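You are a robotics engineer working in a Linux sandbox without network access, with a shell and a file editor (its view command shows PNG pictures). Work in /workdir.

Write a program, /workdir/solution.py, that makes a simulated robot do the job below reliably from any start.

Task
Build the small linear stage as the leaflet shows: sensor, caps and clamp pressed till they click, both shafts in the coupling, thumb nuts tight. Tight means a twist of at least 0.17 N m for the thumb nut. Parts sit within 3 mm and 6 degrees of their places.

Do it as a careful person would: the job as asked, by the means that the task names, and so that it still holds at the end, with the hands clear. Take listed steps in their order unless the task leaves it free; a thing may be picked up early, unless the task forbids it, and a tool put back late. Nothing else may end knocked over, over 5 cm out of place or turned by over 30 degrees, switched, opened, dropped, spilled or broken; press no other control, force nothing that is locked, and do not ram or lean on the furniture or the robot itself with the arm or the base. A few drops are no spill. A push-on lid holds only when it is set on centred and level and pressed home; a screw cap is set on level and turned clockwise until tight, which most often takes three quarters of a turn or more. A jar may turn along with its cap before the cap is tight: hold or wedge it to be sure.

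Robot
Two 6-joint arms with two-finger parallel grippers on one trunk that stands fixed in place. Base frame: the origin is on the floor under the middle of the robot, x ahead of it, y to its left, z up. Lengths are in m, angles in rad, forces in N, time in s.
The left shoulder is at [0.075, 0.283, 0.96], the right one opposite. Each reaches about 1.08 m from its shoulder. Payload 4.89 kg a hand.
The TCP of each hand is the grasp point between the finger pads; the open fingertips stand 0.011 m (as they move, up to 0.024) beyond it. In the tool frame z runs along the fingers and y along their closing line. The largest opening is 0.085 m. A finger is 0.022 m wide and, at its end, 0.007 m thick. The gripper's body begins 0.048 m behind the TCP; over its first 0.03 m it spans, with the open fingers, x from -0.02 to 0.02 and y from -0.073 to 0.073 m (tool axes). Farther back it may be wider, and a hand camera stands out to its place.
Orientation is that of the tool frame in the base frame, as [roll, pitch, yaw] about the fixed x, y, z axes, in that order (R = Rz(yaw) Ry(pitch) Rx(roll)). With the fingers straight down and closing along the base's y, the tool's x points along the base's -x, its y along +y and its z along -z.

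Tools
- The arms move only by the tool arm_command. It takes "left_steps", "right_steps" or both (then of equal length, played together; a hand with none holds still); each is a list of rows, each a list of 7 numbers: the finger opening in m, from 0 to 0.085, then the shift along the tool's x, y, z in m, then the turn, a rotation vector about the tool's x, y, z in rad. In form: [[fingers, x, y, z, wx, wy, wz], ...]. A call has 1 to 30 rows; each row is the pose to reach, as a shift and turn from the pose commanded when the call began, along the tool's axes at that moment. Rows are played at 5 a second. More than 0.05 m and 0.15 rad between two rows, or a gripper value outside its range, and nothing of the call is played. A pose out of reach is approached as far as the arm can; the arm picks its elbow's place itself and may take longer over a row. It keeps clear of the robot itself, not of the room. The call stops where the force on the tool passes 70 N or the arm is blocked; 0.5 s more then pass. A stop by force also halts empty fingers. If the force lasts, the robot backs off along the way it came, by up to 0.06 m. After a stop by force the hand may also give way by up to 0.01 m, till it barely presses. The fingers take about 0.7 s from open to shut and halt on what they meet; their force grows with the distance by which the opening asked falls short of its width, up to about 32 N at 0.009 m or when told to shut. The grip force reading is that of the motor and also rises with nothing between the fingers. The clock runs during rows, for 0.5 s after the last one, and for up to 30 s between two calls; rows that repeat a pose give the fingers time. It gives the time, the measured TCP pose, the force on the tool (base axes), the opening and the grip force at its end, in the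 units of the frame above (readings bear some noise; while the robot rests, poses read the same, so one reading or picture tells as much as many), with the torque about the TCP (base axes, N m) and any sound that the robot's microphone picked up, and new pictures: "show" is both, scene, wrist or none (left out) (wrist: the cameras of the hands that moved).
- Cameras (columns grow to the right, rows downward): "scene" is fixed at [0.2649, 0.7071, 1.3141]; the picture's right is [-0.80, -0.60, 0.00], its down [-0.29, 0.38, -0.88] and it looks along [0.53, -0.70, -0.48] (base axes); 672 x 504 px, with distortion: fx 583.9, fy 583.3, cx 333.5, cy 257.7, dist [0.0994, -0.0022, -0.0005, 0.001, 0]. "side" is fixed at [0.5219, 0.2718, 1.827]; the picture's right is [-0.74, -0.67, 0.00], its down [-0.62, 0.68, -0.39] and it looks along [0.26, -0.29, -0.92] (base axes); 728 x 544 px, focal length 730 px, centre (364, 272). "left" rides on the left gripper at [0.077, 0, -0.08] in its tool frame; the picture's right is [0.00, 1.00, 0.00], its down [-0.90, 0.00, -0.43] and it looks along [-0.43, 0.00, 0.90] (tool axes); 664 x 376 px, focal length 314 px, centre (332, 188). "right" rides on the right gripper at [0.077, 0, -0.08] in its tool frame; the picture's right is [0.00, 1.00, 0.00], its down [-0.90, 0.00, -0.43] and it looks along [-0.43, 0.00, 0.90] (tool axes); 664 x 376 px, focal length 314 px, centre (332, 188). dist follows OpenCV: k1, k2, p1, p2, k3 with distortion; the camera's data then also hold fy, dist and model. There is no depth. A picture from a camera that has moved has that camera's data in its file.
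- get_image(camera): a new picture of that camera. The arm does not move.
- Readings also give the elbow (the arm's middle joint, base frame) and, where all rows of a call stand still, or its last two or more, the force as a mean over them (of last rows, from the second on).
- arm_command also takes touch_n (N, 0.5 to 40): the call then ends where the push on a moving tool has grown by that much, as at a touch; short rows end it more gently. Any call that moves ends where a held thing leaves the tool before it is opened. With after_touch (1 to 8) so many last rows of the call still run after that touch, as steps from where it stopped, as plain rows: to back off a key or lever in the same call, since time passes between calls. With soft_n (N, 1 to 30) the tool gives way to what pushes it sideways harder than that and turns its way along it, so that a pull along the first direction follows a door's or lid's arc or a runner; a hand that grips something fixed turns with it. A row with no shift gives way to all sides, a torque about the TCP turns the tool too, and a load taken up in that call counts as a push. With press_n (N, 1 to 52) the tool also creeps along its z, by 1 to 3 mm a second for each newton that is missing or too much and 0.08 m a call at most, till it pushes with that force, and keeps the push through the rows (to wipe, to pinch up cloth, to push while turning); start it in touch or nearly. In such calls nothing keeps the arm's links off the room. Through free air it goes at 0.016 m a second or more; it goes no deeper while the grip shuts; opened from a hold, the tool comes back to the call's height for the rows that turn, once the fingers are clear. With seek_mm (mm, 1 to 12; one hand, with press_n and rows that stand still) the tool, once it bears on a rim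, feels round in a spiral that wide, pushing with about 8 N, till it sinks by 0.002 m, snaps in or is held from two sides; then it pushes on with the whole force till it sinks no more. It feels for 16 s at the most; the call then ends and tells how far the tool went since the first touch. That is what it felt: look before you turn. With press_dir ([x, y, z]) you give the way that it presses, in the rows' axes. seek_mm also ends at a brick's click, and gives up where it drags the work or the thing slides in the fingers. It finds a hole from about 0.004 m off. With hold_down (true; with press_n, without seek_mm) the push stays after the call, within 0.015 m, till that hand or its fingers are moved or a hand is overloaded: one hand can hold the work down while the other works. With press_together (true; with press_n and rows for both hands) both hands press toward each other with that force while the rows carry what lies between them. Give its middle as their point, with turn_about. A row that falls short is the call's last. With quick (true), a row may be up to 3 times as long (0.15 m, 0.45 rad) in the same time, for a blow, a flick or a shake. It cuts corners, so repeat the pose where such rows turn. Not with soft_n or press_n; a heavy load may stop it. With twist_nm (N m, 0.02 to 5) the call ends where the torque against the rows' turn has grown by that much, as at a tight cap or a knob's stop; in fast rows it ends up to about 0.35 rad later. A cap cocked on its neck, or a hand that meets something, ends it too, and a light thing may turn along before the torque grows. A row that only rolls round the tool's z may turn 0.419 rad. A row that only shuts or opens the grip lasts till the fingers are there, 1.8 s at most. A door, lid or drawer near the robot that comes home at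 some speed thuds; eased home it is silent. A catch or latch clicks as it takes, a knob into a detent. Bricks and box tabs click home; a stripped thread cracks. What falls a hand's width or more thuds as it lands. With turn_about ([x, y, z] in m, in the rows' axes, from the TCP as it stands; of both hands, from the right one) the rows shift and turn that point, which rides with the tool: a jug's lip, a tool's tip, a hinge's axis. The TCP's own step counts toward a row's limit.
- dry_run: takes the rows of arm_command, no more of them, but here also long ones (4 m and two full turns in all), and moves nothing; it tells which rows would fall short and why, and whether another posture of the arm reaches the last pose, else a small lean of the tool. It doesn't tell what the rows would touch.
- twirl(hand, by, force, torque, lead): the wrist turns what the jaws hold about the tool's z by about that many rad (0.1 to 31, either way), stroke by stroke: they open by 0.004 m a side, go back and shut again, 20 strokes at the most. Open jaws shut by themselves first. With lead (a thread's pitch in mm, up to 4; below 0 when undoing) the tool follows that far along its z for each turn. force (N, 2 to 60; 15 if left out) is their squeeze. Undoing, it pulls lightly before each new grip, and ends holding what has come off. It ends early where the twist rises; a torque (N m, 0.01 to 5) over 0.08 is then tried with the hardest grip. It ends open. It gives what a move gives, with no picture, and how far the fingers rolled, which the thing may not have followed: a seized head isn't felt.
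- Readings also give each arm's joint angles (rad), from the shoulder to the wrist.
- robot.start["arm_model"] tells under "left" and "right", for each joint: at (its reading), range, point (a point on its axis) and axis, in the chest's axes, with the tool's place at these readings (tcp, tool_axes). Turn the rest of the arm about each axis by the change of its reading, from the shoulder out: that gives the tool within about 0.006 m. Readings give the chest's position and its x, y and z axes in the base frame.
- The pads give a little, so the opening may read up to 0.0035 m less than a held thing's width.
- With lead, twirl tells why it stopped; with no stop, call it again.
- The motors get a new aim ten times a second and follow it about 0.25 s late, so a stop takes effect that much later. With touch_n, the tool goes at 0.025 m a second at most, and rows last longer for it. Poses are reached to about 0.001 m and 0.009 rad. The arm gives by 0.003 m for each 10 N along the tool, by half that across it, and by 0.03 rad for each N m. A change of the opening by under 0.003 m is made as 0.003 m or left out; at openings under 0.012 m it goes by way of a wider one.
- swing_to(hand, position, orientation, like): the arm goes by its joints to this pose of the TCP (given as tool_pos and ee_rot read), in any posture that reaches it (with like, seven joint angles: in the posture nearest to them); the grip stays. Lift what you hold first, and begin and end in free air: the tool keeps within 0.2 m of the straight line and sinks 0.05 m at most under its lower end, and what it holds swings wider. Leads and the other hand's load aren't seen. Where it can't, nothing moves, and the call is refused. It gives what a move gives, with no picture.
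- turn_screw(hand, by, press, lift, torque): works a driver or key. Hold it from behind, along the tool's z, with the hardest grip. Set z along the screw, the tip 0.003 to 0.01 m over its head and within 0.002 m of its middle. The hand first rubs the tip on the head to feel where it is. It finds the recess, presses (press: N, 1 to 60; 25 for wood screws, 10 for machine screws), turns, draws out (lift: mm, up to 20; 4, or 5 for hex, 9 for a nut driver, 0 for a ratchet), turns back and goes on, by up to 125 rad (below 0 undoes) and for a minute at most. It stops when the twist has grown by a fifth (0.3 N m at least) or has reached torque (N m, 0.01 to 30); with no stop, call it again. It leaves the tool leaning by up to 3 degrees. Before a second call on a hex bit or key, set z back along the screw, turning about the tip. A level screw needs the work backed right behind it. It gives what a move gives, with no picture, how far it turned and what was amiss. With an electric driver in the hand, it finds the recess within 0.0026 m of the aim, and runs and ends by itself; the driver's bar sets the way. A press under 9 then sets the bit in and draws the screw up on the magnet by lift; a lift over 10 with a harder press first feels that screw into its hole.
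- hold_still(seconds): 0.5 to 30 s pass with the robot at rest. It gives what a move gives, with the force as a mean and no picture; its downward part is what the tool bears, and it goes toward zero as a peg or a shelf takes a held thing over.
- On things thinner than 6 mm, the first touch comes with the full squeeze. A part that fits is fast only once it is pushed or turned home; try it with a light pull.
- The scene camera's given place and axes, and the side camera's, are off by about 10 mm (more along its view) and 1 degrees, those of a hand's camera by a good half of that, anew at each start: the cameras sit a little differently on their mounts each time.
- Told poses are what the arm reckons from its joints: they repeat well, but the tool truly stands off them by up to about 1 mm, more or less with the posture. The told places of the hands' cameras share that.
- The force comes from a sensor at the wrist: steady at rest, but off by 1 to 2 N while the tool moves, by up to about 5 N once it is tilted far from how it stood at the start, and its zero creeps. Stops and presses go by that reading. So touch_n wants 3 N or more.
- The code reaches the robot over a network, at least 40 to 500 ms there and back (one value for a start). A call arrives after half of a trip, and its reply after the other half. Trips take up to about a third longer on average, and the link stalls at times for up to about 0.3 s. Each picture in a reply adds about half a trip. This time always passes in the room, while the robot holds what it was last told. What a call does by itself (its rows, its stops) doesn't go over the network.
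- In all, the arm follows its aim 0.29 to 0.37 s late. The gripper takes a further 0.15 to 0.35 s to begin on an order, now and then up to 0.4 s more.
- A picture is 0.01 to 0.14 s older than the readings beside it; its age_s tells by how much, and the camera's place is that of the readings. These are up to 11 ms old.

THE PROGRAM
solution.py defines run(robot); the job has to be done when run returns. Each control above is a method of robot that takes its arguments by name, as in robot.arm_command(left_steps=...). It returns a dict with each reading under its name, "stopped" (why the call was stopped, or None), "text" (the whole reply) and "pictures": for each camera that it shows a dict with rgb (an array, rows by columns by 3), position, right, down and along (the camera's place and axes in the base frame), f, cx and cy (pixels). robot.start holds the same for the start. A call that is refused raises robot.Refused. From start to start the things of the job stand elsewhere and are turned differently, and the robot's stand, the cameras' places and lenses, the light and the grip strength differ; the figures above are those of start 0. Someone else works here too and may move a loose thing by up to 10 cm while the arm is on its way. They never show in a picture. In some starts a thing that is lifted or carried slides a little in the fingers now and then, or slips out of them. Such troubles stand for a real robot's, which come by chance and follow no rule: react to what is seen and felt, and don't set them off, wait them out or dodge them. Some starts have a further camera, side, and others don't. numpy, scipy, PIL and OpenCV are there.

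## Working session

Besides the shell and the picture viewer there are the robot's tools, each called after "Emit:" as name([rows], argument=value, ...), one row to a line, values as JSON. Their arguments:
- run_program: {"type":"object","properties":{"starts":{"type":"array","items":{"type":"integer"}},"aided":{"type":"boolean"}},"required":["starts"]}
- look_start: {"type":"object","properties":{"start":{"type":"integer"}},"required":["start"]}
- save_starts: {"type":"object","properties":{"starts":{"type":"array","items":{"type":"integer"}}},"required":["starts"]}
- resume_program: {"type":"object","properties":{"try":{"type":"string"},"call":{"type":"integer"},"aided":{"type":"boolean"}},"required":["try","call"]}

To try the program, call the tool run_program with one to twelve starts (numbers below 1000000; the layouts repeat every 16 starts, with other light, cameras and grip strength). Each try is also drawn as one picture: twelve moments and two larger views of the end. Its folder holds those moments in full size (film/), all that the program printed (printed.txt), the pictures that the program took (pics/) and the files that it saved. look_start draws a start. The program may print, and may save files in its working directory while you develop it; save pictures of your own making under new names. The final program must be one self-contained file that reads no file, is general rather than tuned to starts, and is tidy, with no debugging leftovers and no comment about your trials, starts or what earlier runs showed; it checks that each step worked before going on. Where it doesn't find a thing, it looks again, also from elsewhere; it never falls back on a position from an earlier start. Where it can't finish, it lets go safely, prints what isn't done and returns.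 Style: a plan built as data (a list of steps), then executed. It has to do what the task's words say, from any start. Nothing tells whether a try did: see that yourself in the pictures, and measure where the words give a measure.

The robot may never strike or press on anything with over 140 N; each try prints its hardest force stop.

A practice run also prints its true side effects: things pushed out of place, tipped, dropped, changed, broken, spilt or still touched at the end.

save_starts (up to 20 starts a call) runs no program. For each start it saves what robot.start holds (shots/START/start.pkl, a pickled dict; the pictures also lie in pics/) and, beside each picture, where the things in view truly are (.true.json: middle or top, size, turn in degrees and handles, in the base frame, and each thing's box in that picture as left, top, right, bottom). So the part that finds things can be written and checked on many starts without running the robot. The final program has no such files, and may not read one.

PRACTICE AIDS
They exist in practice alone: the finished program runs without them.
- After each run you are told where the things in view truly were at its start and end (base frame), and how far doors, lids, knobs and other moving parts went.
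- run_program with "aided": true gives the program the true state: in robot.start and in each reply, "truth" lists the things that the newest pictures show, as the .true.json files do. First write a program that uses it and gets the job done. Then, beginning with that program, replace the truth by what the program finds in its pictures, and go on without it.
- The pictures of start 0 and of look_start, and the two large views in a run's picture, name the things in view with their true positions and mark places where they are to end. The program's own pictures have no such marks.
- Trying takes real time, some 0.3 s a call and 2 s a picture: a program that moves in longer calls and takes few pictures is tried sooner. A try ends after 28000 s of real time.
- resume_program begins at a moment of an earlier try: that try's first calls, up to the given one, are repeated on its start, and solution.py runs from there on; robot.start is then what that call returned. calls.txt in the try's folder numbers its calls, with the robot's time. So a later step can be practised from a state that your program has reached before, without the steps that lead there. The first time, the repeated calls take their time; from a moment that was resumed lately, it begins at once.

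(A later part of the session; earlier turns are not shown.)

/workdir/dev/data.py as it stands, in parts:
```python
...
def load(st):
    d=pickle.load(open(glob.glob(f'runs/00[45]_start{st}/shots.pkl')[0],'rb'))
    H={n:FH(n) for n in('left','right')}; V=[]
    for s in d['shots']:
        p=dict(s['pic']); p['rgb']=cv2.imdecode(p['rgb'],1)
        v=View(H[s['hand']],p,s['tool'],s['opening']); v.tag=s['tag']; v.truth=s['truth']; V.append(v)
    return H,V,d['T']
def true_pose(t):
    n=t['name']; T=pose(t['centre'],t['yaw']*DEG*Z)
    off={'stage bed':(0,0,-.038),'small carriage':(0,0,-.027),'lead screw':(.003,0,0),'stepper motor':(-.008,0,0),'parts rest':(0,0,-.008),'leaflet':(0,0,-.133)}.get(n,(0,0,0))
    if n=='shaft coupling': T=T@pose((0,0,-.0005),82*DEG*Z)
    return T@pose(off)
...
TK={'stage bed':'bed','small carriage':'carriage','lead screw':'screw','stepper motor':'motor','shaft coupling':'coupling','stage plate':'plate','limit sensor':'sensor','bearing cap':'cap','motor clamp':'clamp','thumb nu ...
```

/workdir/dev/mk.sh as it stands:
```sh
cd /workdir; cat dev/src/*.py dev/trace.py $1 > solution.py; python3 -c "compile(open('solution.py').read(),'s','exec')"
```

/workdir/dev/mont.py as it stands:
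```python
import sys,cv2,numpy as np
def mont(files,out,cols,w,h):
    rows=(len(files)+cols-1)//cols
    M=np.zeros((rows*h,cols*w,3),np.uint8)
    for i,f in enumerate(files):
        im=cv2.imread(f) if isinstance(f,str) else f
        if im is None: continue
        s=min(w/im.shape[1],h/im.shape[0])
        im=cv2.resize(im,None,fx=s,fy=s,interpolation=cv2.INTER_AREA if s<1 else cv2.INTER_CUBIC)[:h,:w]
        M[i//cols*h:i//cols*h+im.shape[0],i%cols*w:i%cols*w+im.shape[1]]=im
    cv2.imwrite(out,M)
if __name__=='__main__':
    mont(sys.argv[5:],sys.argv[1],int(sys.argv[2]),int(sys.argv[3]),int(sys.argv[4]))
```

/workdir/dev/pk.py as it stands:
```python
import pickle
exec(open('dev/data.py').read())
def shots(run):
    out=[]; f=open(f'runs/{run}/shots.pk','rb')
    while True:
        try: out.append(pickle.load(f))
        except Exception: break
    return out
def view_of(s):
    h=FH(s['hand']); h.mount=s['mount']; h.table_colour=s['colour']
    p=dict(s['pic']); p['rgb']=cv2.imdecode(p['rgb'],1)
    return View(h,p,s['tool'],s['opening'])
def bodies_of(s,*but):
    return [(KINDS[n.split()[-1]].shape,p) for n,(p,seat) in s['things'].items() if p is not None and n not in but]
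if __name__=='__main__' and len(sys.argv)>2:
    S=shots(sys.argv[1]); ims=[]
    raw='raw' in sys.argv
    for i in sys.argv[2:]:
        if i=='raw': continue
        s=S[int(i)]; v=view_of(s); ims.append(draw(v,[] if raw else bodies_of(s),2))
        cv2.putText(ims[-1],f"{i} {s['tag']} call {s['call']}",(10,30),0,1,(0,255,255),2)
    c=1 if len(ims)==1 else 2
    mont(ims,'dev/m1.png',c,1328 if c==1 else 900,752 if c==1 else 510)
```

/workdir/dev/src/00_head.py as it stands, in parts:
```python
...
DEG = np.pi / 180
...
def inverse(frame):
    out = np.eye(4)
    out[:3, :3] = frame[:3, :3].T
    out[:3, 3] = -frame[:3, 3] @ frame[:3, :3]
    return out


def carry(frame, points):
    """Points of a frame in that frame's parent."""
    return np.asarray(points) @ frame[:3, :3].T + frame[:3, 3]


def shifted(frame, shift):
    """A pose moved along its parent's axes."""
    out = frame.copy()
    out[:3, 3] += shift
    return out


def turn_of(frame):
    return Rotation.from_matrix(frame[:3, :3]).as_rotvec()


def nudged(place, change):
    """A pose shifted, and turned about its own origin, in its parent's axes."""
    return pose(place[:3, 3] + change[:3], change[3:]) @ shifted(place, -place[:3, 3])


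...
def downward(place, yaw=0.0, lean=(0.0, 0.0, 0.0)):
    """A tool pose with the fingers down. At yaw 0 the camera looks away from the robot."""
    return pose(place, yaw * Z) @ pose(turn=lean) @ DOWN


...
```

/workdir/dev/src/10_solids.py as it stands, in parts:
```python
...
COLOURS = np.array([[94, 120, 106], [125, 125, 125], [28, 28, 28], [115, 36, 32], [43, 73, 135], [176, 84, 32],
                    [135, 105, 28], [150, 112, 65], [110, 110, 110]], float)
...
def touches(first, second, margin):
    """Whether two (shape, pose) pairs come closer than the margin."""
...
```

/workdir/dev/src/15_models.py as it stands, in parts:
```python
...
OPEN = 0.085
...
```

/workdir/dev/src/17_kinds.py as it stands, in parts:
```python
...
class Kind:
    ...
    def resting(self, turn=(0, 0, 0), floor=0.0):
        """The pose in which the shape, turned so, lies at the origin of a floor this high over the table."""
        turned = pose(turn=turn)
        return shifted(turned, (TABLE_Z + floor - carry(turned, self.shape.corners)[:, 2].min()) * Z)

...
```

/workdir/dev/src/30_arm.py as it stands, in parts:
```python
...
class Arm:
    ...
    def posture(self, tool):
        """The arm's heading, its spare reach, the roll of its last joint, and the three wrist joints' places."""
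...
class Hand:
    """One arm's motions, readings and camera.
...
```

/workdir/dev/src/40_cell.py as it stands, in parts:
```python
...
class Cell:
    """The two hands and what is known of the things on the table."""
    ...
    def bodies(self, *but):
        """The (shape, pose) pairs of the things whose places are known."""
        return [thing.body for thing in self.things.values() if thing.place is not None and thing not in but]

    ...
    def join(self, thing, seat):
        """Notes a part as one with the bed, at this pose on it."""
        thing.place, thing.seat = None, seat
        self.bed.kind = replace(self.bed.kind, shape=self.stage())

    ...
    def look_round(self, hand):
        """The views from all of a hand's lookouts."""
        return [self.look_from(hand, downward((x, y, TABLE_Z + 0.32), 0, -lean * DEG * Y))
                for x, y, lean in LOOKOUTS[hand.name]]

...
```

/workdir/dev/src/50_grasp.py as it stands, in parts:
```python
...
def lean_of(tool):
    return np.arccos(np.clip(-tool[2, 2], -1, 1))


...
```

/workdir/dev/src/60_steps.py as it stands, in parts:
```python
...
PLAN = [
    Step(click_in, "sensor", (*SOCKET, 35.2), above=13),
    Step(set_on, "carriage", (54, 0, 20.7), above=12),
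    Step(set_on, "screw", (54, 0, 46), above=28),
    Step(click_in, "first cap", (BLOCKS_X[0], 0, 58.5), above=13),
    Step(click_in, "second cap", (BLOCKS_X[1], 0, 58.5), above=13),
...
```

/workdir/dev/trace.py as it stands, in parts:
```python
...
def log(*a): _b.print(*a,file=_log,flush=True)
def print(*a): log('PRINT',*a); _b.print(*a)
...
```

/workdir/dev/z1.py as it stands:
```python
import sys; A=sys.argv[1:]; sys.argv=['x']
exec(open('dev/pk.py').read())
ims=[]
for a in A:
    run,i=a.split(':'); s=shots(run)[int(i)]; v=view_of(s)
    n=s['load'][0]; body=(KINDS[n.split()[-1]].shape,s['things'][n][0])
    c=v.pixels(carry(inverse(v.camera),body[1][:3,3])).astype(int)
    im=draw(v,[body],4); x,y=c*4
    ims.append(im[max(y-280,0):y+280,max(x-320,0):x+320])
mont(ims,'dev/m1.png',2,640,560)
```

```bash
cd /workdir; cat > dev/lg.sh <<'E'
# lg.sh RUN FROM TO : compact log between two patterns
sed -n "/$2/,/${3:-ZZZZ}/p" /workdir/runs/$1/log.txt | sed -E "s/ M \[[^]]*\]//; s/\{'touch_n': ([0-9]+)\}/t\1/; s/stopped in row/row/; s/  +/ /g; s/\[ /[/g; s/ \]/]/g; s/true err/err/" | cut -c1-${W:-150}
E
grep -E "STEP|SEATED|TROUBLE|END" runs/011_start2/log.txt | sed -E 's/  +/ /g' | cut -c1-200; sh dev/lg.sh 011_start2 "STEP screw_on first" | head -50; sh dev/lg.sh 011_start4 "first cap" | head
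```

```text
STEP click_in sensor call 18 t None cpu 26
STEP set_on carriage call 76 t 146.6 cpu 29
 SEATED carriage True 0.83 [54. 0. 20.7] pic 23 | carriage[54. 0.1 20.5]
STEP set_on screw call 93 t None cpu 31
 SEATED screw True 0.67 [54. 0. 46.] pic 28 | carriage[54. 0.1 20.5] screw[54. 0.2 46. ]
STEP click_in first cap call 111 t None cpu 33
STEP click_in second cap call 130 t 260.3 cpu 35
TROUBLE the cap is no longer where it was score 0.0 pic 34 call 135
STEP slide_on coupling call 167 t 330.2 cpu 41
 SEATED coupling True 0.75 [-63.7 0. 46. ] pic 48 | carriage[54. -0.9 20.5] screw[54. -0.8 46. ] coupling[-64.1 -0.8 46. ]
STEP slide_on motor call 186 t None cpu 45
 SEATED motor True 0.92 [-116.1 0. 46. ] pic 53 | carriage[54. 0.1 20.5] screw[54. 0.2 46. ] coupling[-60. 0.1 45. ] motor[-117.1 -0.2 46. ]
STEP true_up coupling call 208 t None cpu 48
 SEATED coupling True 0.74 [-59.8 0. 46. ] pic 54 | carriage[54. 0.1 20.5] screw[54. 0.2 46. ] coupling[-60. 0.1 45. ] motor[-117.1 -0.2 46. ]
 SEATED coupling True 0.75 [-64.1 0. 46. ] pic 56 | carriage[54. 0.1 20.5] screw[54. 0.2 46. ] coupling[-65. 0.3 45. ] motor[-117.1 -0.3 46. ]
STEP click_in clamp call 220 t None cpu 49
STEP true_up carriage call 238 t 490.1 cpu 51
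 SEATED carriage True 0.83 [54.1 0. 20.7] pic 61 | carriage[54. 0.1 20.5] screw[54. 0.2 46. ] coupling[-65. 0.3 45. ] motor[-117.1 -0.3 46. ]
STEP set_on plate call 241 t None cpu 52
 SEATED plate True 0.72 [53.9 0. 62.7] pic 69 | carriage[54. 0.1 20.5] screw[54. 0.2 46. ] coupling[-65. 0.3 45. ] motor[-117.1 -0.3 46. ] plate[54. 0.1 63. ]
STEP screw_on first nut call 275 t None cpu 56
STEP true_up plate call 294 t 752.5 cpu 60
 SEATED plate True 0.58 [55.1 0. 62.7] pic 74 | carriage[55. 0.1 20.5] screw[55. 0.2 46. ] coupling[-64. 0.2 45. ] motor[-117.1 -0.3 46. ] plate[55. 0.1 63. ] nut[ 37.3 -20.3 77. ]
STEP screw_on second nut call 296 t None cpu 61
TROUBLE the right hand finds no free way score 0.77 pic 76 call 305
TROUBLE the right hand finds no free way score 0.77 pic 76 call 305
TROUBLE the right hand finds no free way score 0.77 pic 76 call 305
TROUBLE the right hand finds no free way score 0.77 pic 76 call 305
END cpu 63 calls 314 pics 78
STEP screw_on first nut call 275 t None cpu 56
 inspect nut True [730.4 -181.3 747.9][0. -0. 12.5] pic 70 | err [-0.6 0.7 -1.1] tilt 0 on bed [164.3 -108.8 9.]
 grasp right w 0.022 cost 0.0 lean 0 roll 4 stop False
 load pic 72 score 0.68 d [0.3 -0.1 0.] [-0. -0.3 -0.] w 0.0211 | err [-0.6 0.5 -1.2] tilt 0 on bed [36.3 -19.3 110.]
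 bed True 0.69 d [0. -0.5 0.5][-0. 0. 0.1] | err [-0.4 0.8 -1.4] tilt 0
 load pic 73 score 0.69 d [0.2 -0.1 -0.1] [-0. -0.5 -0.] w 0.0211 | err [-1.2 0.8 -1.3] tilt 0 on bed [36.4 -18.3 88.]
 bed True 0.66 d [-0.2 -0.1 -0.3][-0.1 -0. -0.] | err [-0.5 1. -1.7] tilt 0
 # 289 r t4 F [0.3, -0.9, 0.8] w 0.0211 row 5 touch 
 at [36.4 -19.9 83.4][-0.1 0.3 105.1]
 # 290 r {'hand': 'right', 'force': 20, 'by': 31, 'torque': 0.25, 'lead': 1.0} F [0.6, -0.4, 0.3] w 0.0323 None {'fingers rolled': 18.326, 'strokes': 
 twirled to [37.2 -19.3 102.1][69.6 165.9 -0.3] roll -150
 # 291 r {'hand': 'right', 'force': 20, 'by': 31, 'torque': 0.25, 'lead': 1.0} F [0.3, -0.1, 0.1] w 0.0323 None {'fingers rolled': 15.708, 'strokes': 
 twirled to [37.6 -19.9 99.8][69.1 165.6 0.5] roll -150
 # 292 r {'hand': 'right', 'force': 20, 'by': 31, 'torque': 0.25, 'lead': 1.0} F [0.2, -0.3, 0.2] w 0.0323 the twist at the wrist rose to the torque a
 twirled to [37.5 -20.1 100.][-93.1 153.5 0.] roll -42
STEP true_up plate call 294 t 752.5 cpu 60
 bed True 0.67 d [0.4 0.2 0.4][0. 0.3 0.2] | err [-0.3 0.6 -1.3] tilt 0
 SEATED plate True 0.58 [55.1 0. 62.7] pic 74 | carriage[55. 0.1 20.5] screw[55. 0.2 46.] coupling[-64. 0.2 45.] motor[-117.1 -0.3 46.] plate[55. 0.1 
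STEP screw_on second nut call 296 t None cpu 61
 inspect nut True [1081. -311.2 747.5][0. -0. -11.7] pic 75 | err [-1. -0.2 -1.5] tilt 0 on bed [305.5 237.5 9.]
 grasp right w 0.022 cost 0.0 lean 45 roll -148 stop (array([798.9, -308.9, 764.6]), 45)
TROUBLE the right hand finds no free way score 0.77 pic 76 call 305
TROUBLE the right hand finds no free way score 0.77 pic 76 call 305
TROUBLE the right hand finds no free way score 0.77 pic 76 call 305
TROUBLE the right hand finds no free way score 0.77 pic 76 call 305
PRINT Not done: second nut: the right hand finds no free way
 load pic 77 score 0.85 d [0.4 -0.1 -0.1] [-0. 0.2 -0.] w 0.022 | err [0. 0.6 -0.9] tilt 0 on bed [367.7 43.2 41.]
 # 309 r t4 F [-2.6, -1.2, 2.0] w 0.022 row 10 touch 
 at [368.1 42. 12.1][0.7 -0.1 -62.4]
END cpu 63 calls 314 pics 78
STEP click_in first cap call 84 t None cpu 34
 spot cap True [1093.2 -405.7 748.][-0. -0.1 90.] pics [26] | err [0.2 0.3 0.] tilt 0 on bed [357.6 267.7 8.]
 inspect cap True [1093.1 -406.1 748.2][-0. -0.1 90.] pic 27 | err [0.1 -0.1 0.2] tilt 0 on bed [357.6 267.7 8.]
TROUBLE no hand gets at the cap score 0.02 pic 27 call 88
 inspect bed True [813.3 -58.2 740.5][-0. 0.1 -88.] pic 28 | err [0.3 -0.2 0.5] tilt 0
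 inspect cap True [1093.8 -406. 748.2][-0. -0.1 89.9] pic 29 | err [0.8 -0. 0.2] tilt 0 on bed [357.6 267.7 8.]
TROUBLE no hand gets at the cap score 0.06 pic 29 call 92
 spot cap False [936. -235.9 749.][0. -0. 64.1] pics [30] | err [-2. 0.1 1.] tilt 0 on bed [182.3 118.7 8.]
 inspect bed True [813.2 -58.2 740.4][-0. 0. -88.] pic 30 | err [0.2 -0.2 0.4] tilt 0
 inspect cap True [1093.4 -406.3 748.3][-0.1 -0.1 90.] pic 31 | err [0.4 -0.3 0.3] tilt 0 on bed [357.6 267.7 8.]
```

```bash
cd /workdir && sh dev/lg.sh 011_start2 "STEP click_in sensor" "STEP set_on" | grep -v "^ bed" | head -48;  sh dev/lg.sh 011_start2 "STEP click_in sensor" "STEP set_on" | tail -9; python3 dev/pk.py 011_start4 27 30; cp dev/m1.png dev/m2.png; python3 dev/z1.py 011_start2:12 011_start2:14
```

```text
STEP click_in sensor call 18 t None cpu 26
 inspect sensor True [867.2 -260.1 755.3][0. 0. 95.9] pic 9 | err [-0.8 0.9 0.3] tilt 0 on bed [248. 25.4 15.]
 grasp right w 0.014 cost 0.0 lean 0 roll 4 stop False
 load pic 11 score 0.79 d [-0.1 -0.1 0.2] [-0.1 -0.3 0.] w 0.014 | err [-1.7 -0. -0.3] tilt 0 on bed [120.1 -27.2 115.]
 load pic 12 score 0.77 d [0.1 -0.2 -0.] [0. 0.1 -0.] w 0.014 | err [-1.6 0.1 0.6] tilt 0 on bed [120.1 -27.2 46.]
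 # 33 r t4 F [-0.4, -0.2, 0.8] w 0.014 row 7 touch 
 at [120.7 -27.2 43.][0.2 0. 0.3]
 # 34 r t8 F [-0.3, -0.1, 1.1] w 0.014 row 5 touch 
 at [120.7 -27.3 43.][0.2 0. 0.3]
 # 35 r t12 F [0.1, -0.1, 0.4] w 0.014 row 6 touch 
 at [120.7 -27.2 43.][0.2 0. 0.3]
 # 36 r t16 F [-2.2, -0.8, 1.6] w 0.014 row 7 touch 
 at [120.7 -27.3 43.][0.1 0. 0.2]
 load pic 13 score 0.76 d [0.1 -0.2 -0.] [0. 0.1 -0.1] w 0.014 | err [-1.3 0.1 -0.] tilt 0 on bed [120.2 -26.2 46.]
 load pic 14 score 0.78 d [0.1 -0.2 -0.] [-0. 0.1 -0.] w 0.014 | err [-1.5 -0.6 -0.2] tilt 0 on bed [120.2 -25.2 46.]
 # 42 r t4 F [-0.1, 0.1, 0.6] w 0.014 row 6 touch 
 at [120.8 -27. 43.4][0. 0. 0.1]
 # 43 r t8 F [-0.4, -0.2, 1.2] w 0.014 row 5 touch 
 at [120.7 -27.1 43.2][0. 0. 0.1]
 # 44 r t12 F [0.0, -0.2, 1.2] w 0.014 row 6 touch 
 at [120.7 -27.2 43.1][0. 0. 0.1]
 # 45 r t16 F [0.5, -0.2, 0.9] w 0.014 row 8 touch 
 at [120.7 -27.3 43.1][0. 0. 0.1]
 load pic 15 score 0.77 d [0.1 -0.2 -0.] [0. 0.1 -0.1] w 0.014 | err [-1.9 0.5 0.4] tilt 0 on bed [120.2 -26.2 46.]
 # 49 r t4 F [-0.5, 0.0, 0.5] w 0.014 row 6 touch 
 at [122.2 -27.1 43.3][0. 0. -0.3]
 # 50 r t8 F [-0.6, 0.0, 1.2] w 0.014 row 4 touch 
 at [122.1 -27.2 43.2][0. 0. -0.3]
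 # 51 r t12 F [-0.3, 0.0, 0.6] w 0.014 row 6 touch 
 at [122. -27.2 43.1][-0.1 0. -0.3]
 # 52 r t16 F [-0.3, 0.1, 0.2] w 0.014 row 7 touch 
 at [121.9 -27.4 42.9][-0.1 0. -0.3]
 load pic 16 score 0.77 d [0.1 -0.2 -0.] [0. 0.1 -0.1] w 0.014 | err [-1.1 -0.3 0.2] tilt 0 on bed [121.2 -26.2 46.]
 # 56 r t4 F [0.3, -0.7, 0.3] w 0.014 row 6 touch 
 at [120.5 -26.8 43.7][-0. 0. -0.3]
 # 57 r t8 F [0.3, -0.9, 0.4] w 0.014 row 5 touch 
 at [120.7 -26.7 43.4][-0. 0. -0.3]
 # 58 r t12 F [0.3, -0.9, 0.6] w 0.014 row 6 touch 
 at [120.7 -26.6 43.4][-0. 0. -0.3]
 # 59 r t16 F [0.5, -0.6, 0.9] w 0.014 row 7 touch 
 at [120.8 -26.7 43.4][-0. 0. -0.3]
 load pic 17 score 0.75 d [0.1 -0.2 -0.] [0. 0.1 -0.1] w 0.014 | err [-1.6 0.4 -0.1] tilt 0 on bed [120.2 -26.2 46.]
 # 63 r t4 F [-0.3, 0.1, 0.9] w 0.014 row 6 touch 
 at [121.2 -26.4 44.1][-0.1 0. 0.1]
 # 64 r t8 F [-0.3, 0.1, 1.0] w 0.014 row 5 touch 
 at [121.1 -26.5 43.9][-0.1 0. 0.1]
 # 65 r t12 F [-0.4, 0.1, 0.9] w 0.014 row 6 touch 
 at [121.1 -26.4 44.][-0.1 0. 0.1]
 # 71 r t8 F [-0.2, -0.3, 1.7] w 0.014 row 5 touch 
 at [121.2 -27.7 38.3][-0.1 0. 0.1]
 # 72 r t12 F [-0.2, -0.5, 2.1] w 0.014 row 6 touch 
 at [121.2 -27.6 38.2][-0.1 0. 0.1]
 # 73 r t16 F [0.6, -1.0, -1.8] w 0.014 row 8 touch {'heard': 'snap'}
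 at [121.4 -27.8 37.1][-0.4 -0. 0.1]
 # 74 r t26 F [-0.2, -0.6, 2.1] w 0.014 row 12 touch 
 at [121.4 -27.7 37.][-0.1 0. 0.]
STEP set_on carriage call 76 t 146.6 cpu 29
```

View /workdir/dev/m2.png

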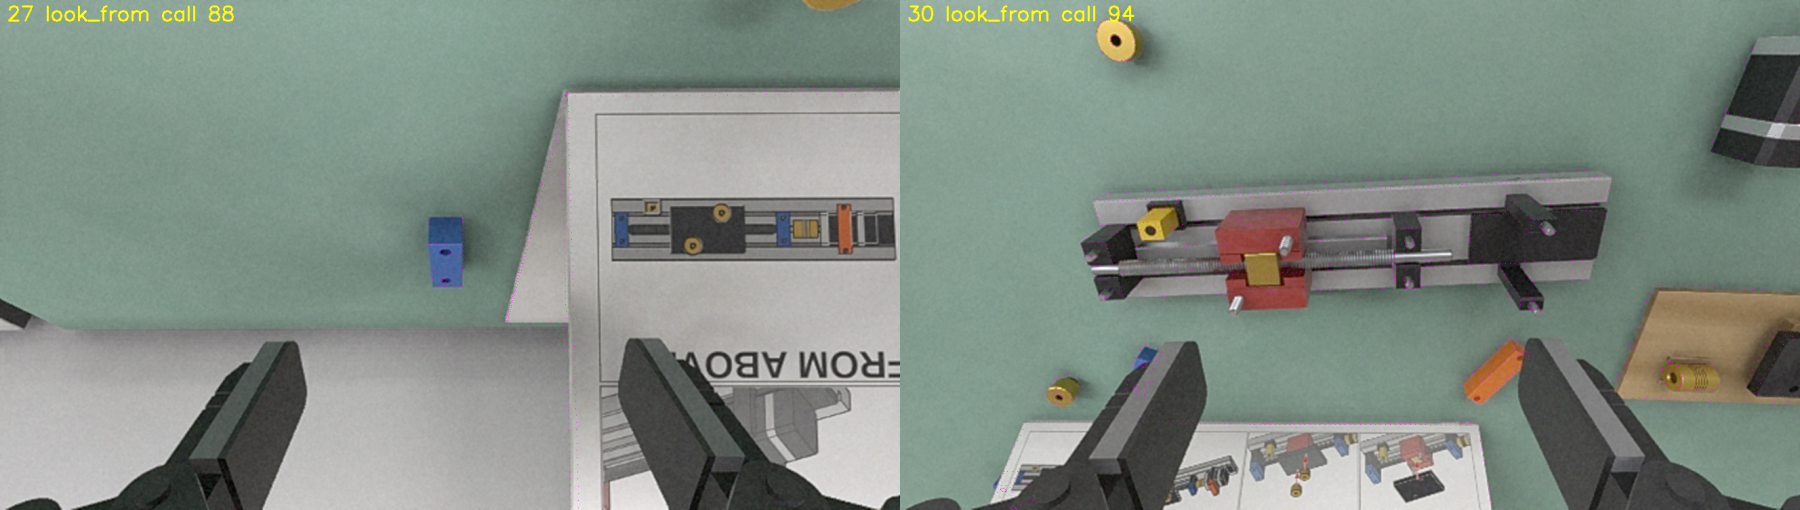

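```bash
cd /workdir && cat > dev/kin.py <<'E'
# kinematic dry run of the whole plan with perfect sight: kin.py FIRST LAST [jitter_m]
import sys,json,glob,collections; A=sys.argv[1:]; sys.argv=['x']
exec(open('dev/data.py').read())
def layout(st):
    d=pickle.load(open(glob.glob(f'runs/00[45]_start{16+st%16}/shots.pkl')[0],'rb')); out=[]
    for f in glob.glob(f'shots/{st%16}/pics/*.true.json'):
        j=json.load(open(f)); 
        for t in (j if isinstance(j,list) else j['things']):
            if t['name'] in TK and not any(o['name']==t['name'] and np.linalg.norm(np.subtract(o['centre'],t['centre']))<.01 for o in out): out.append(t)
    for s in d['shots']:
        for t in s['truth']:
            n=sum(o['name']==t['name'] for o in out)
            if t['name'] in TK and n<(2 if TK[t['name']] in('cap','nut') else 1) and not any(o['name']==t['name'] and np.linalg.norm(np.subtract(o['centre'],t['centre']))<.01 for o in out): out.append(t)
    return out
class Fake:
    Refused=KeyError
    def __init__(s,st): s.start=pickle.load(open(f'shots/{st%16}/start.pkl','rb')); s.arm_command=s.twirl=None
class V: pass
def look(h): v=V(); v.hand=h; return v
STAT=collections.Counter()
def play(h,poses,**o):
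    for p in poses:
        if h.arm.posture(p)[1]<0.004: STAT['beyond reach']+=1
    STAT['rows']+=len(poses); h.aim=h.tool=poses[-1]
    if o and h.load: h.aim=h.tool=poses[-1]
    h.opening=h.grip or h.expect
    if h.load: h.load.place=h.tool@h.held
    h.heard='snap'; return False
Hand.look=look; Hand.play=play
def twirl(h,**k): h.stopped='the twist at the wrist rose to the torque asked for'; h.grip=h.opening=.032; h.aim=h.tool=shifted(h.tool,-.0055*Z); return 35
Hand.twirl=twirl
fit=lambda s,p,*a,**k:p; judge=lambda *a:.9; best_way_round=lambda k,p,*a:(.9,p); Cell.review=lambda *a:None
measure_load=lambda *a:None
def lower(h,place,f):
    up=.006*(h.load.kind.name=='nut' and place[2,3]>.8)
    h.play([shifted(h.aim,(place[2,3]+up-h.load.place[2,3])*Z)]); return up
_th=take_hold
def take_hold(c,t,h,g,tool):
    h.expect=g.width; LOG.append(f"{t.kind.name[:4]}{h.name[0].upper()}{round(lean_of(tool)/DEG)}{'' if g.fits else '*'}"); _th(c,t,h,g,tool)
def make(st,jit):
    c=Cell(Fake(st),[s.part for s in PLAN]); L=layout(st); rng=np.random.default_rng(st)
    for n,t in c.things.items():
        o=next(o for o in L if TK[o['name']]==t.kind.name); L.remove(o); p=true_pose(o)
        t.place=shifted(p,(t.kind.resting(floor=t.kind.floor)[2,3]-p[2,3])*Z)
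    x0=min(0.6,min(t.place[0,3] for t in c.things.values())-.04); y0=c.bed.place[1,3]
    c.top=np.array([x0,y0-.6]),np.array([x0+.6,y0+.6])
    if jit and st>=16:
        for n,t in c.things.items():
            if n in('leaflet','rest') or rng.random()<(.6 if n in('bed','plate','coupling') else .2): continue
            for _ in range(30):
                a=rng.uniform(0,7); p=nudged(t.place,np.r_[rng.uniform(.3,1)*jit*np.array([np.cos(a),np.sin(a),0]),0,0,rng.uniform(-.3,.3) if n=='bed' else rng.uniform(-3,3)])
                p[2,3]=t.kind.resting()[2,3]; P=carry(p,t.kind.shape.corners)
                if P[:,0].min()>x0 and p[0,3]<1.1 and not any(touches((t.kind.shape,p),b,.012) for b in c.bodies(t)): t.place=p; break
    return c
if A:
  for st in range(int(A[0]),int(A[1])):
    c=make(st,float(A[2]) if len(A)>2 else 0); LOG=[]; t0=time.process_time(); STAT.clear()
    try:
        for h in c.hands: c.look_round(h)
    except Trouble as e: LOG.append(f'!!survey {e}')
    for s in PLAN:
        try: s.action(c,s)
        except Trouble as e:
            t=c.things[s.part]
            LOG.append(f'\n   !!{s.action.__name__} {s.part} {None if t.place is None else (t.place[:3,3]*1000).round()}: {e}\n   ')
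            for h in c.hands: h.load=None; h.aim=h.tool=h.home; h.grip=h.opening=OPEN
            c.join(t,s.seat)
    bad=any('!!' in l for l in LOG) or STAT['beyond reach']
    if bad or len(A)<4: print(st,(c.bed.place[:2,3]*1000).round(),round(turn_of(c.bed.place)[2]/DEG),' '.join(l for l in LOG if len(A)<4 or '!!' in l),dict(STAT),round(time.process_time()-t0),'s',flush=True)
E
export OMP_NUM_THREADS=1; (python3 dev/kin.py 0 8 > /tmp/a.txt 2>&1 & python3 dev/kin.py 8 16 > /tmp/b.txt 2>&1; wait); cat /tmp/a.txt /tmp/b.txt
```

```text
Traceback (most recent call last):
  File "/workdir/dev/kin.py", line 62, in <module>
    try: s.action(c,s)
         ~~~~~~~~^^^^^
  File "dev/src/60_steps.py", line 132, in click_in
    for hand, place in approaches(cell, step):
                       ~~~~~~~~~~^^^^^^^^^^^^
  File "dev/src/60_steps.py", line 113, in approaches
    hand = fetch(cell, cell.things[step.part], step.seat, step.most_lean)
  File "dev/src/50_grasp.py", line 162, in fetch
    draw(hand, 0.025 * Z)
    ~~~~^^^^^^^^^^^^^^^^^
  File "<string>", line 23, in draw
AttributeError: 'Hand' object has no attribute 'image'
Traceback (most recent call last):
  File "/workdir/dev/kin.py", line 62, in <module>
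    try: s.action(c,s)
         ~~~~~~~~^^^^^
  File "dev/src/60_steps.py", line 132, in click_in
    for hand, place in approaches(cell, step):
                       ~~~~~~~~~~^^^^^^^^^^^^
  File "dev/src/60_steps.py", line 113, in approaches
    hand = fetch(cell, cell.things[step.part], step.seat, step.most_lean)
  File "dev/src/50_grasp.py", line 162, in fetch
    draw(hand, 0.025 * Z)
    ~~~~^^^^^^^^^^^^^^^^^
  File "<string>", line 23, in draw
AttributeError: 'Hand' object has no attribute 'image'
```

```bash
cd /workdir && sed -i -E 's/\bdraw\(hand/withdraw(hand/' dev/src/*.py; export OMP_NUM_THREADS=1; (python3 dev/kin.py 0 8 > /tmp/a.txt 2>&1 & python3 dev/kin.py 8 16 > /tmp/b.txt 2>&1; wait); cat /tmp/a.txt /tmp/b.txt
```

```text
0 [881. -32.] -92 sensR0 carrR0 screR0 capR15 capR30* capR0 coupL15 motoL0 clamL0 platL0 platR0 nutR0 
   !!screw_on second nut [ 721. -432.  749.]: no hand gets at the nut's place
    {'rows': 1435} 16 s
1 [817.  39.] -79 sensR0 carrR0 screR0 capR15* capL0 capR0 coupL0 motoL0 clamL30* clamL0 platL0 nutR0 nutR0 {'rows': 1436} 21 s
2 [834. -14.] -88 sensR0 carrR0 screL0 capR15* capR0 capR0 coupL0 motoL0 clamL0 platL0 platR0 nutR45 
   !!screw_on first nut [1082. -311.  774.]: the right hand finds no free way
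    nutR0 {'rows': 1458} 21 s
3 [817.  14.] -89 sensR0 carrL0 screR0 capR0 capR0 coupL0 motoL0 clamR15 platL0 nutR0 nutR0 {'rows': 1226} 16 s
4 [813. -58.] -88 sensR0 carrR0 screR0 capR0 
   !!click_in second cap [1093. -406.  748.]: no hand gets at the cap
    coupL15* coupR0 motoL0 clamL15 platL0 platR0 nutR15 nutR0 nutR0 {'rows': 1387} 41 s
5 [831.  38.] 92 sensR0 sensL0 carrR0 carrL0 screL0 capR0 capR15* capL0 coupL0 motoL0 motoR0 clamL15 platL0 nutR15 nutL0 nutR0 nutL0 {'rows': 1885} 32 s
6 [813. -46.] -83 sensR0 carrR0 screL0 capR0 capR0 coupL15* coupL0 motoL0 clamL0 
   !!set_on plate [975. 326. 761.]: no hand gets at the plate
    nutL0 nutR0 {'rows': 1262} 29 s
7 [ 831. -168.] -89 sensR15 carrR0 screR0 capR0 capR0 coupL15* coupR0 motoR0 clamR0 
   !!set_on plate [939. 187. 761.]: no hand gets at the plate
    nutR0 nutR0 {'rows': 1300} 35 s
8 [848.   3.] -87 sensR0 carrR0 
   !!set_on screw [943.  96. 751.]: no hand gets at the screw
    capR0 capL0 capR0 coupL0 motoL0 clamL0 platL15 nutR0 nutR0 {'rows': 1351} 19 s
9 [ 874. -179.] -91 sensR0 carrR0 screR0 capR0 capR0 coupL15* coupR0 motoL30 clamL15 platL0 platR0 nutR0 nutR0 {'rows': 1461} 34 s
10 [ 885. -200.] -90 sensR15 carrR0 screR0 capR0 capR15* capR0 coupL0* coupR0 motoR0 
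   !!slide_on motor [871. -69. 861.]: the way down to the bed is not free
    clamL30* clamR0 platL0 platR0 nutR0 nutR0 {'rows': 1472} 53 s
11 [846. -91.] -90 sensR15 carrR0 screR0 capR0 capR0 coupL0* coupR0 motoL0 clamL15 platL0 platR0 nutR0 nutR45 nutR0 {'rows': 1564} 52 s
12 [ 865. -152.] -89 sensR0 carrR0 screR0 capR15 capR0 coupL0* coupR0 motoL0 motoR0 
   !!slide_on motor [848. -22. 861.]: the way down to the bed is not free
    clamL0* clamR0 platL0 platR0 nutR0 nutR0 {'rows': 1511} 39 s
13 [836. -19.] -90 sensR0 carrR0 screR0 capR0 capR0 coupL0 motoL0 
   !!click_in clamp [928.  58. 748.]: no hand gets at the clamp
    platL0 platR0 nutR0 nutR0 {'rows': 1238} 15 s
14 [ 806. -201.] -85 sensR0 carrR0 screR0 capR0 capR0 
   !!slide_on coupling [1023.   88.  757.]: no hand gets at the coupling
    motoR0 clamL0* clamR0 platL30 platR0 nutR15 nutR0 nutR0 {'rows': 1322} 18 s
15 [865.  27.] -119 sensR15 sensR0 carrR0 screL0 capR0* capL15 capR30 capR0 coupL15 
   !!slide_on motor [704. 330. 761.]: no hand gets at the motor's place
    clamL15 platL0 nutR0 nutR0 {'rows': 1394} 24 s
```

```bash
cd /workdir && cat > dev/top.py <<'E'
import sys; B=sys.argv[1:]; sys.argv=['x']
exec(open('dev/kin.py').read())
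ims=[]
for st in map(int,B[1:]):
    c=make(st,float(B[0])); im=np.full((420,640,3),255,np.uint8)
    px=lambda P:np.int32(np.c_[320-(P[:,1]-c.bed.place[1,3])*560,400-(P[:,0]-.55)*560])
    for n,t in sorted(c.things.items(),key=lambda a:a[0] not in('leaflet','rest')):
        for p in sorted(t.kind.shape.prisms,key=lambda p:p.corners[:,2].max()):
            H=cv2.convexHull(px(carry(t.place,p.corners))); cv2.fillConvexPoly(im,H,tuple(COLOURS[p.colour][::-1]*1.4)); cv2.polylines(im,[H],True,(0,0,0))
    for h in c.hands:
        a=np.linspace(-1.2,1.2,50); cv2.polylines(im,[px(h.arm.base+.92*np.c_[np.cos(a),np.sin(a),0*a])],False,(0,0,255))
    cv2.putText(im,f'{st} z{c.hands[0].arm.base[2]:.2f}',(5,25),0,.8,(0,0,0),2); ims.append(im)
mont(ims,'dev/m1.png',3 if len(ims)>4 else 2,560,368)
E
python3 dev/top.py 0 0 2 6 7 8 13 14 15 10
```

```text
(no output)
```

View /workdir/dev/m1.png

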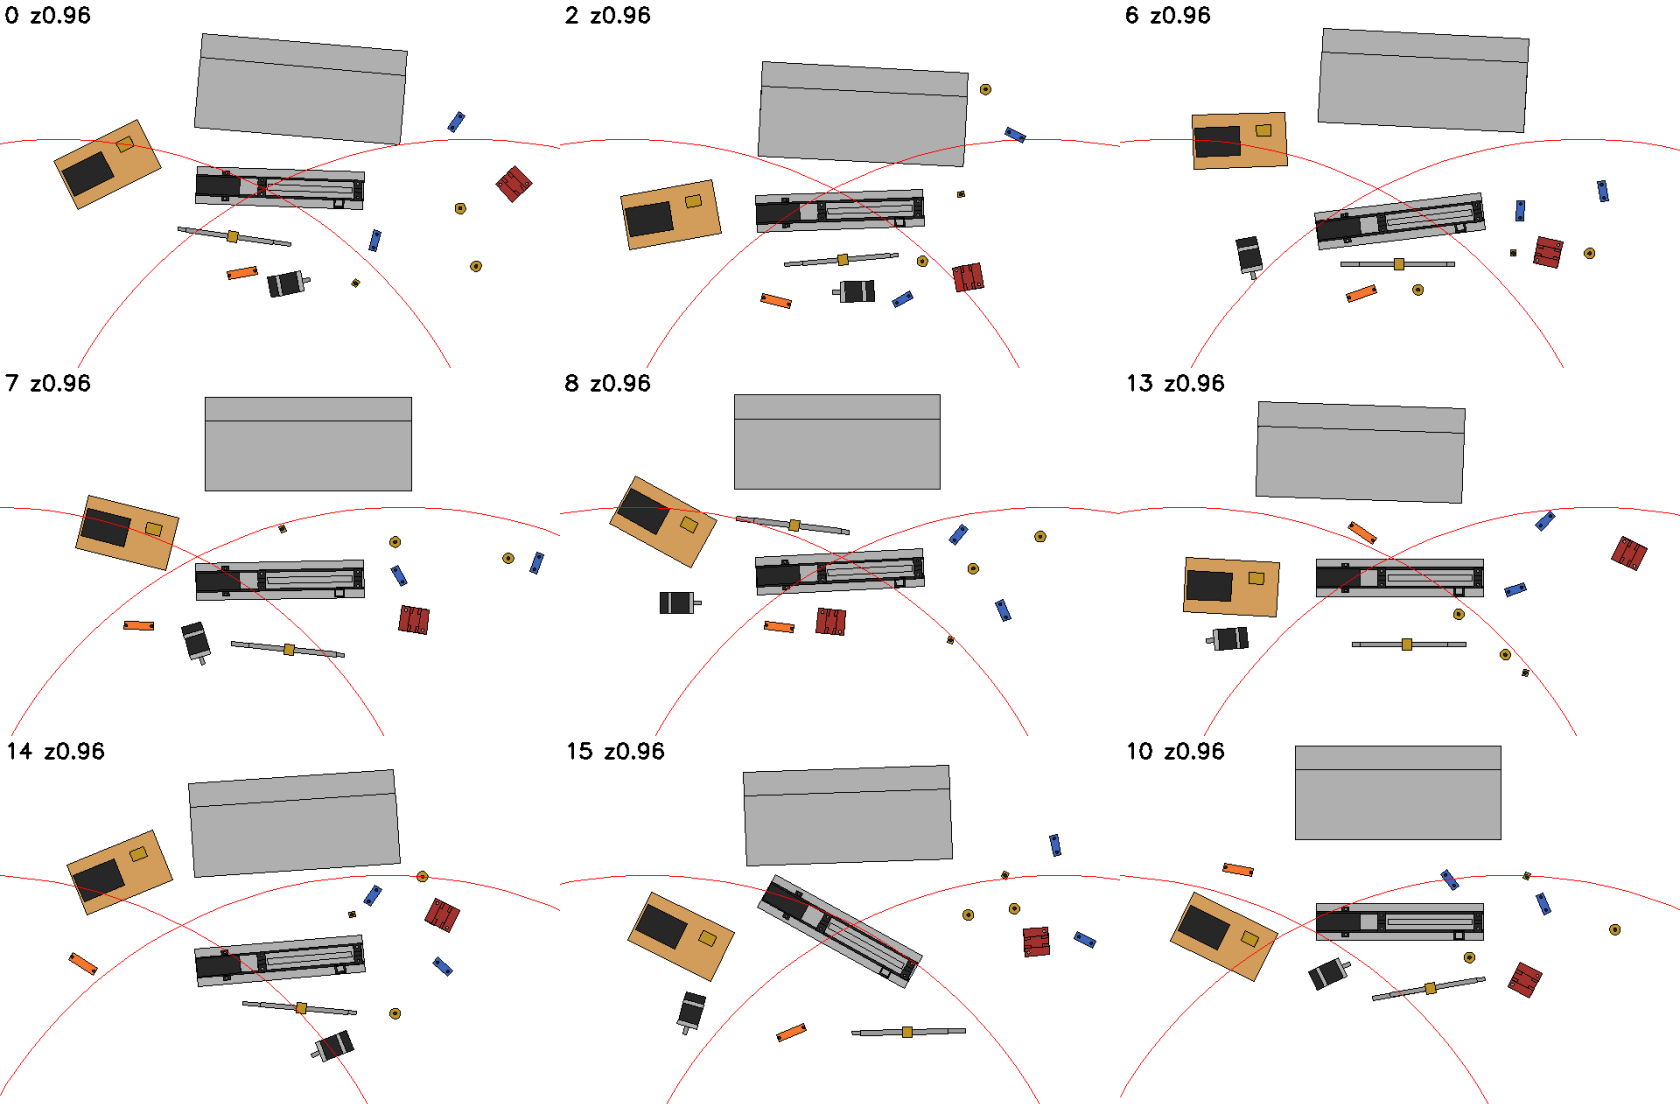

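```bash
cd /workdir && python3 - <<'E'
exec(open('dev/data.py').read())
np.set_printoptions(precision=0)
for st in range(16,32):
    d=pickle.load(open(glob.glob(f'runs/00[45]_start{st}/shots.pkl')[0],'rb')); seen={}
    o=[]
    for i,s in enumerate(d['shots']):
        for t in s['truth']:
            n=t['name']; L=seen.setdefault(n,[]); c=np.array(t['centre'])
            if not any(np.linalg.norm(c-p)<.008 for p,_ in L):
                if len(L)>=(2 if n in('bearing cap','thumb nut') else 1):
                    p,y=min(L,key=lambda p:np.linalg.norm(c-p[0])); o.append(f"{TK.get(n,n)} {p[:2]*1000}+{(c-p)*1000} {t['yaw']-y:.0f}deg @{s['tag']}")
                L.append((c,t['yaw']))
    print(st,o)
E
cat > /tmp/t3.py <<'E'
def run(robot):
    c=Cell(robot,[])
    for h in c.hands:
        for y,lean,z in((0,0,.1),(-.4,0,.1),(0,.5,.05)):
            lo,hi=.7,1.4
            for _ in range(10):
                m=(lo+hi)/2; g=downward((m,h.arm.base[1]+np.sign(h.arm.base[1])*y,.74+z),0,-lean*Y); s=inverse(h.aim)@g
                r=robot.dry_run(**{h.name+'_steps':[[.085,*map(float,s[:3,3]),*map(float,turn_of(s))]]})
                ok='short' not in r['text'] or 'no row' in r['text'].lower()
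                if ok: lo=m; okt=r['text']
                else: hi=m; bad=r['text']
            _b.print(h.name,y,lean,round(lo,4),round(h.arm.posture(g)[1],4))
    _b.print(okt[:300]); _b.print(bad[:500]); _b.print(h.arm.__dict__)
E
sh dev/mk.sh /tmp/t3.py; python3 dev/pk.py 011_start2 44 45 62 63 raw
```

```text
16 []
17 []
18 ['leaflet [1031.  -61.]+[12. 13.  0.] 2deg @thumb nut']
19 []
20 []
21 []
22 []
23 []
24 []
25 ['bed [ 874. -179.]+[-78. -30.   0.] -2deg @motor clamp']
26 ['bed [ 885. -200.]+[-12. -79.   0.] 0deg @bearing cap']
27 []
28 []
29 []
30 []
31 []
```

Emit:
run_program(starts=[6], aided=true)

```text
start 6: the program crashed; ended at 1 s after 1 calls; force stops 0; side effects: none; picture: runs/012_start6/film.png
truly, at the start (base frame, m): stage bed middle [0.813, -0.046, 0.778], turned -83.0 degrees; small carriage middle [0.749, -0.348, 0.767], turned 78.0 degrees; lead screw middle [0.725, -0.042, 0.751], turned -90.0 degrees; shaft coupling middle [0.998, 0.232, 0.757], turned -170.0 degrees; stepper motor middle [0.736, 0.26, 0.761], turned -169.0 degrees; stage plate middle [0.975, 0.326, 0.761], turned -88.0 degrees; limit sensor middle [0.748, -0.277, 0.755], turned -179.0 degrees; bearing cap middle [0.834, -0.292, 0.748], turned -92.0 degrees; bearing cap middle [0.874, -0.46, 0.748], turned 100.0 degrees; motor clamp middle [0.665, 0.032, 0.748], turned 19.0 degrees; thumb nut middle [0.673, -0.083, 0.749], turned -39.0 degrees; thumb nut middle [0.747, -0.433, 0.749], turned -49.0 degrees; parts rest middle [0.977, 0.281, 0.748], turned -88.0 degrees
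truly, at the end (base frame, m): stage bed middle [0.813, -0.046, 0.778], turned -83.0 degrees; small carriage middle [0.749, -0.348, 0.767], turned 78.0 degrees; lead screw middle [0.725, -0.042, 0.751], turned -90.0 degrees; shaft coupling middle [0.998, 0.232, 0.757], turned -170.0 degrees; stepper motor middle [0.736, 0.26, 0.761], turned -169.0 degrees; stage plate middle [0.975, 0.326, 0.761], turned -88.0 degrees; limit sensor middle [0.748, -0.277, 0.755], turned -179.0 degrees; bearing cap middle [0.834, -0.292, 0.748], turned -92.0 degrees; bearing cap middle [0.874, -0.46, 0.748], turned 100.0 degrees; motor clamp middle [0.665, 0.032, 0.748], turned 19.0 degrees; thumb nut middle [0.673, -0.083, 0.749], turned -39.0 degrees; thumb nut middle [0.747, -0.433, 0.749], turned -49.0 degrees; parts rest middle [0.977, 0.281, 0.748], turned -88.0 degrees
Traceback (most recent call last):
  File "solution.py", line 1550, in run
    c=Cell(robot,[])
  File "solution.py", line 906, in __init__
    self.hands = [Hand(robot, name) for name in LOOKOUTS]
                  ~~~~^^^^^^^^^^^^^
  File "solution.py", line 801, in __init__
    self.look()
    ~~~~~~~~~^^
  File "solution.py", line 1516, in w
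    if after: after(r,*a,**k)
              ~~~~~^^^^^^^^^^
  File "solution.py", line 1520, in _look
    p=dict(_W.o['pictures'][h.name]); p['rgb']=cv2.imencode('.png',p['rgb'])[1]; c=_W.cell
           ^^^^
AttributeError: type object '_W' has no attribute 'o'
```

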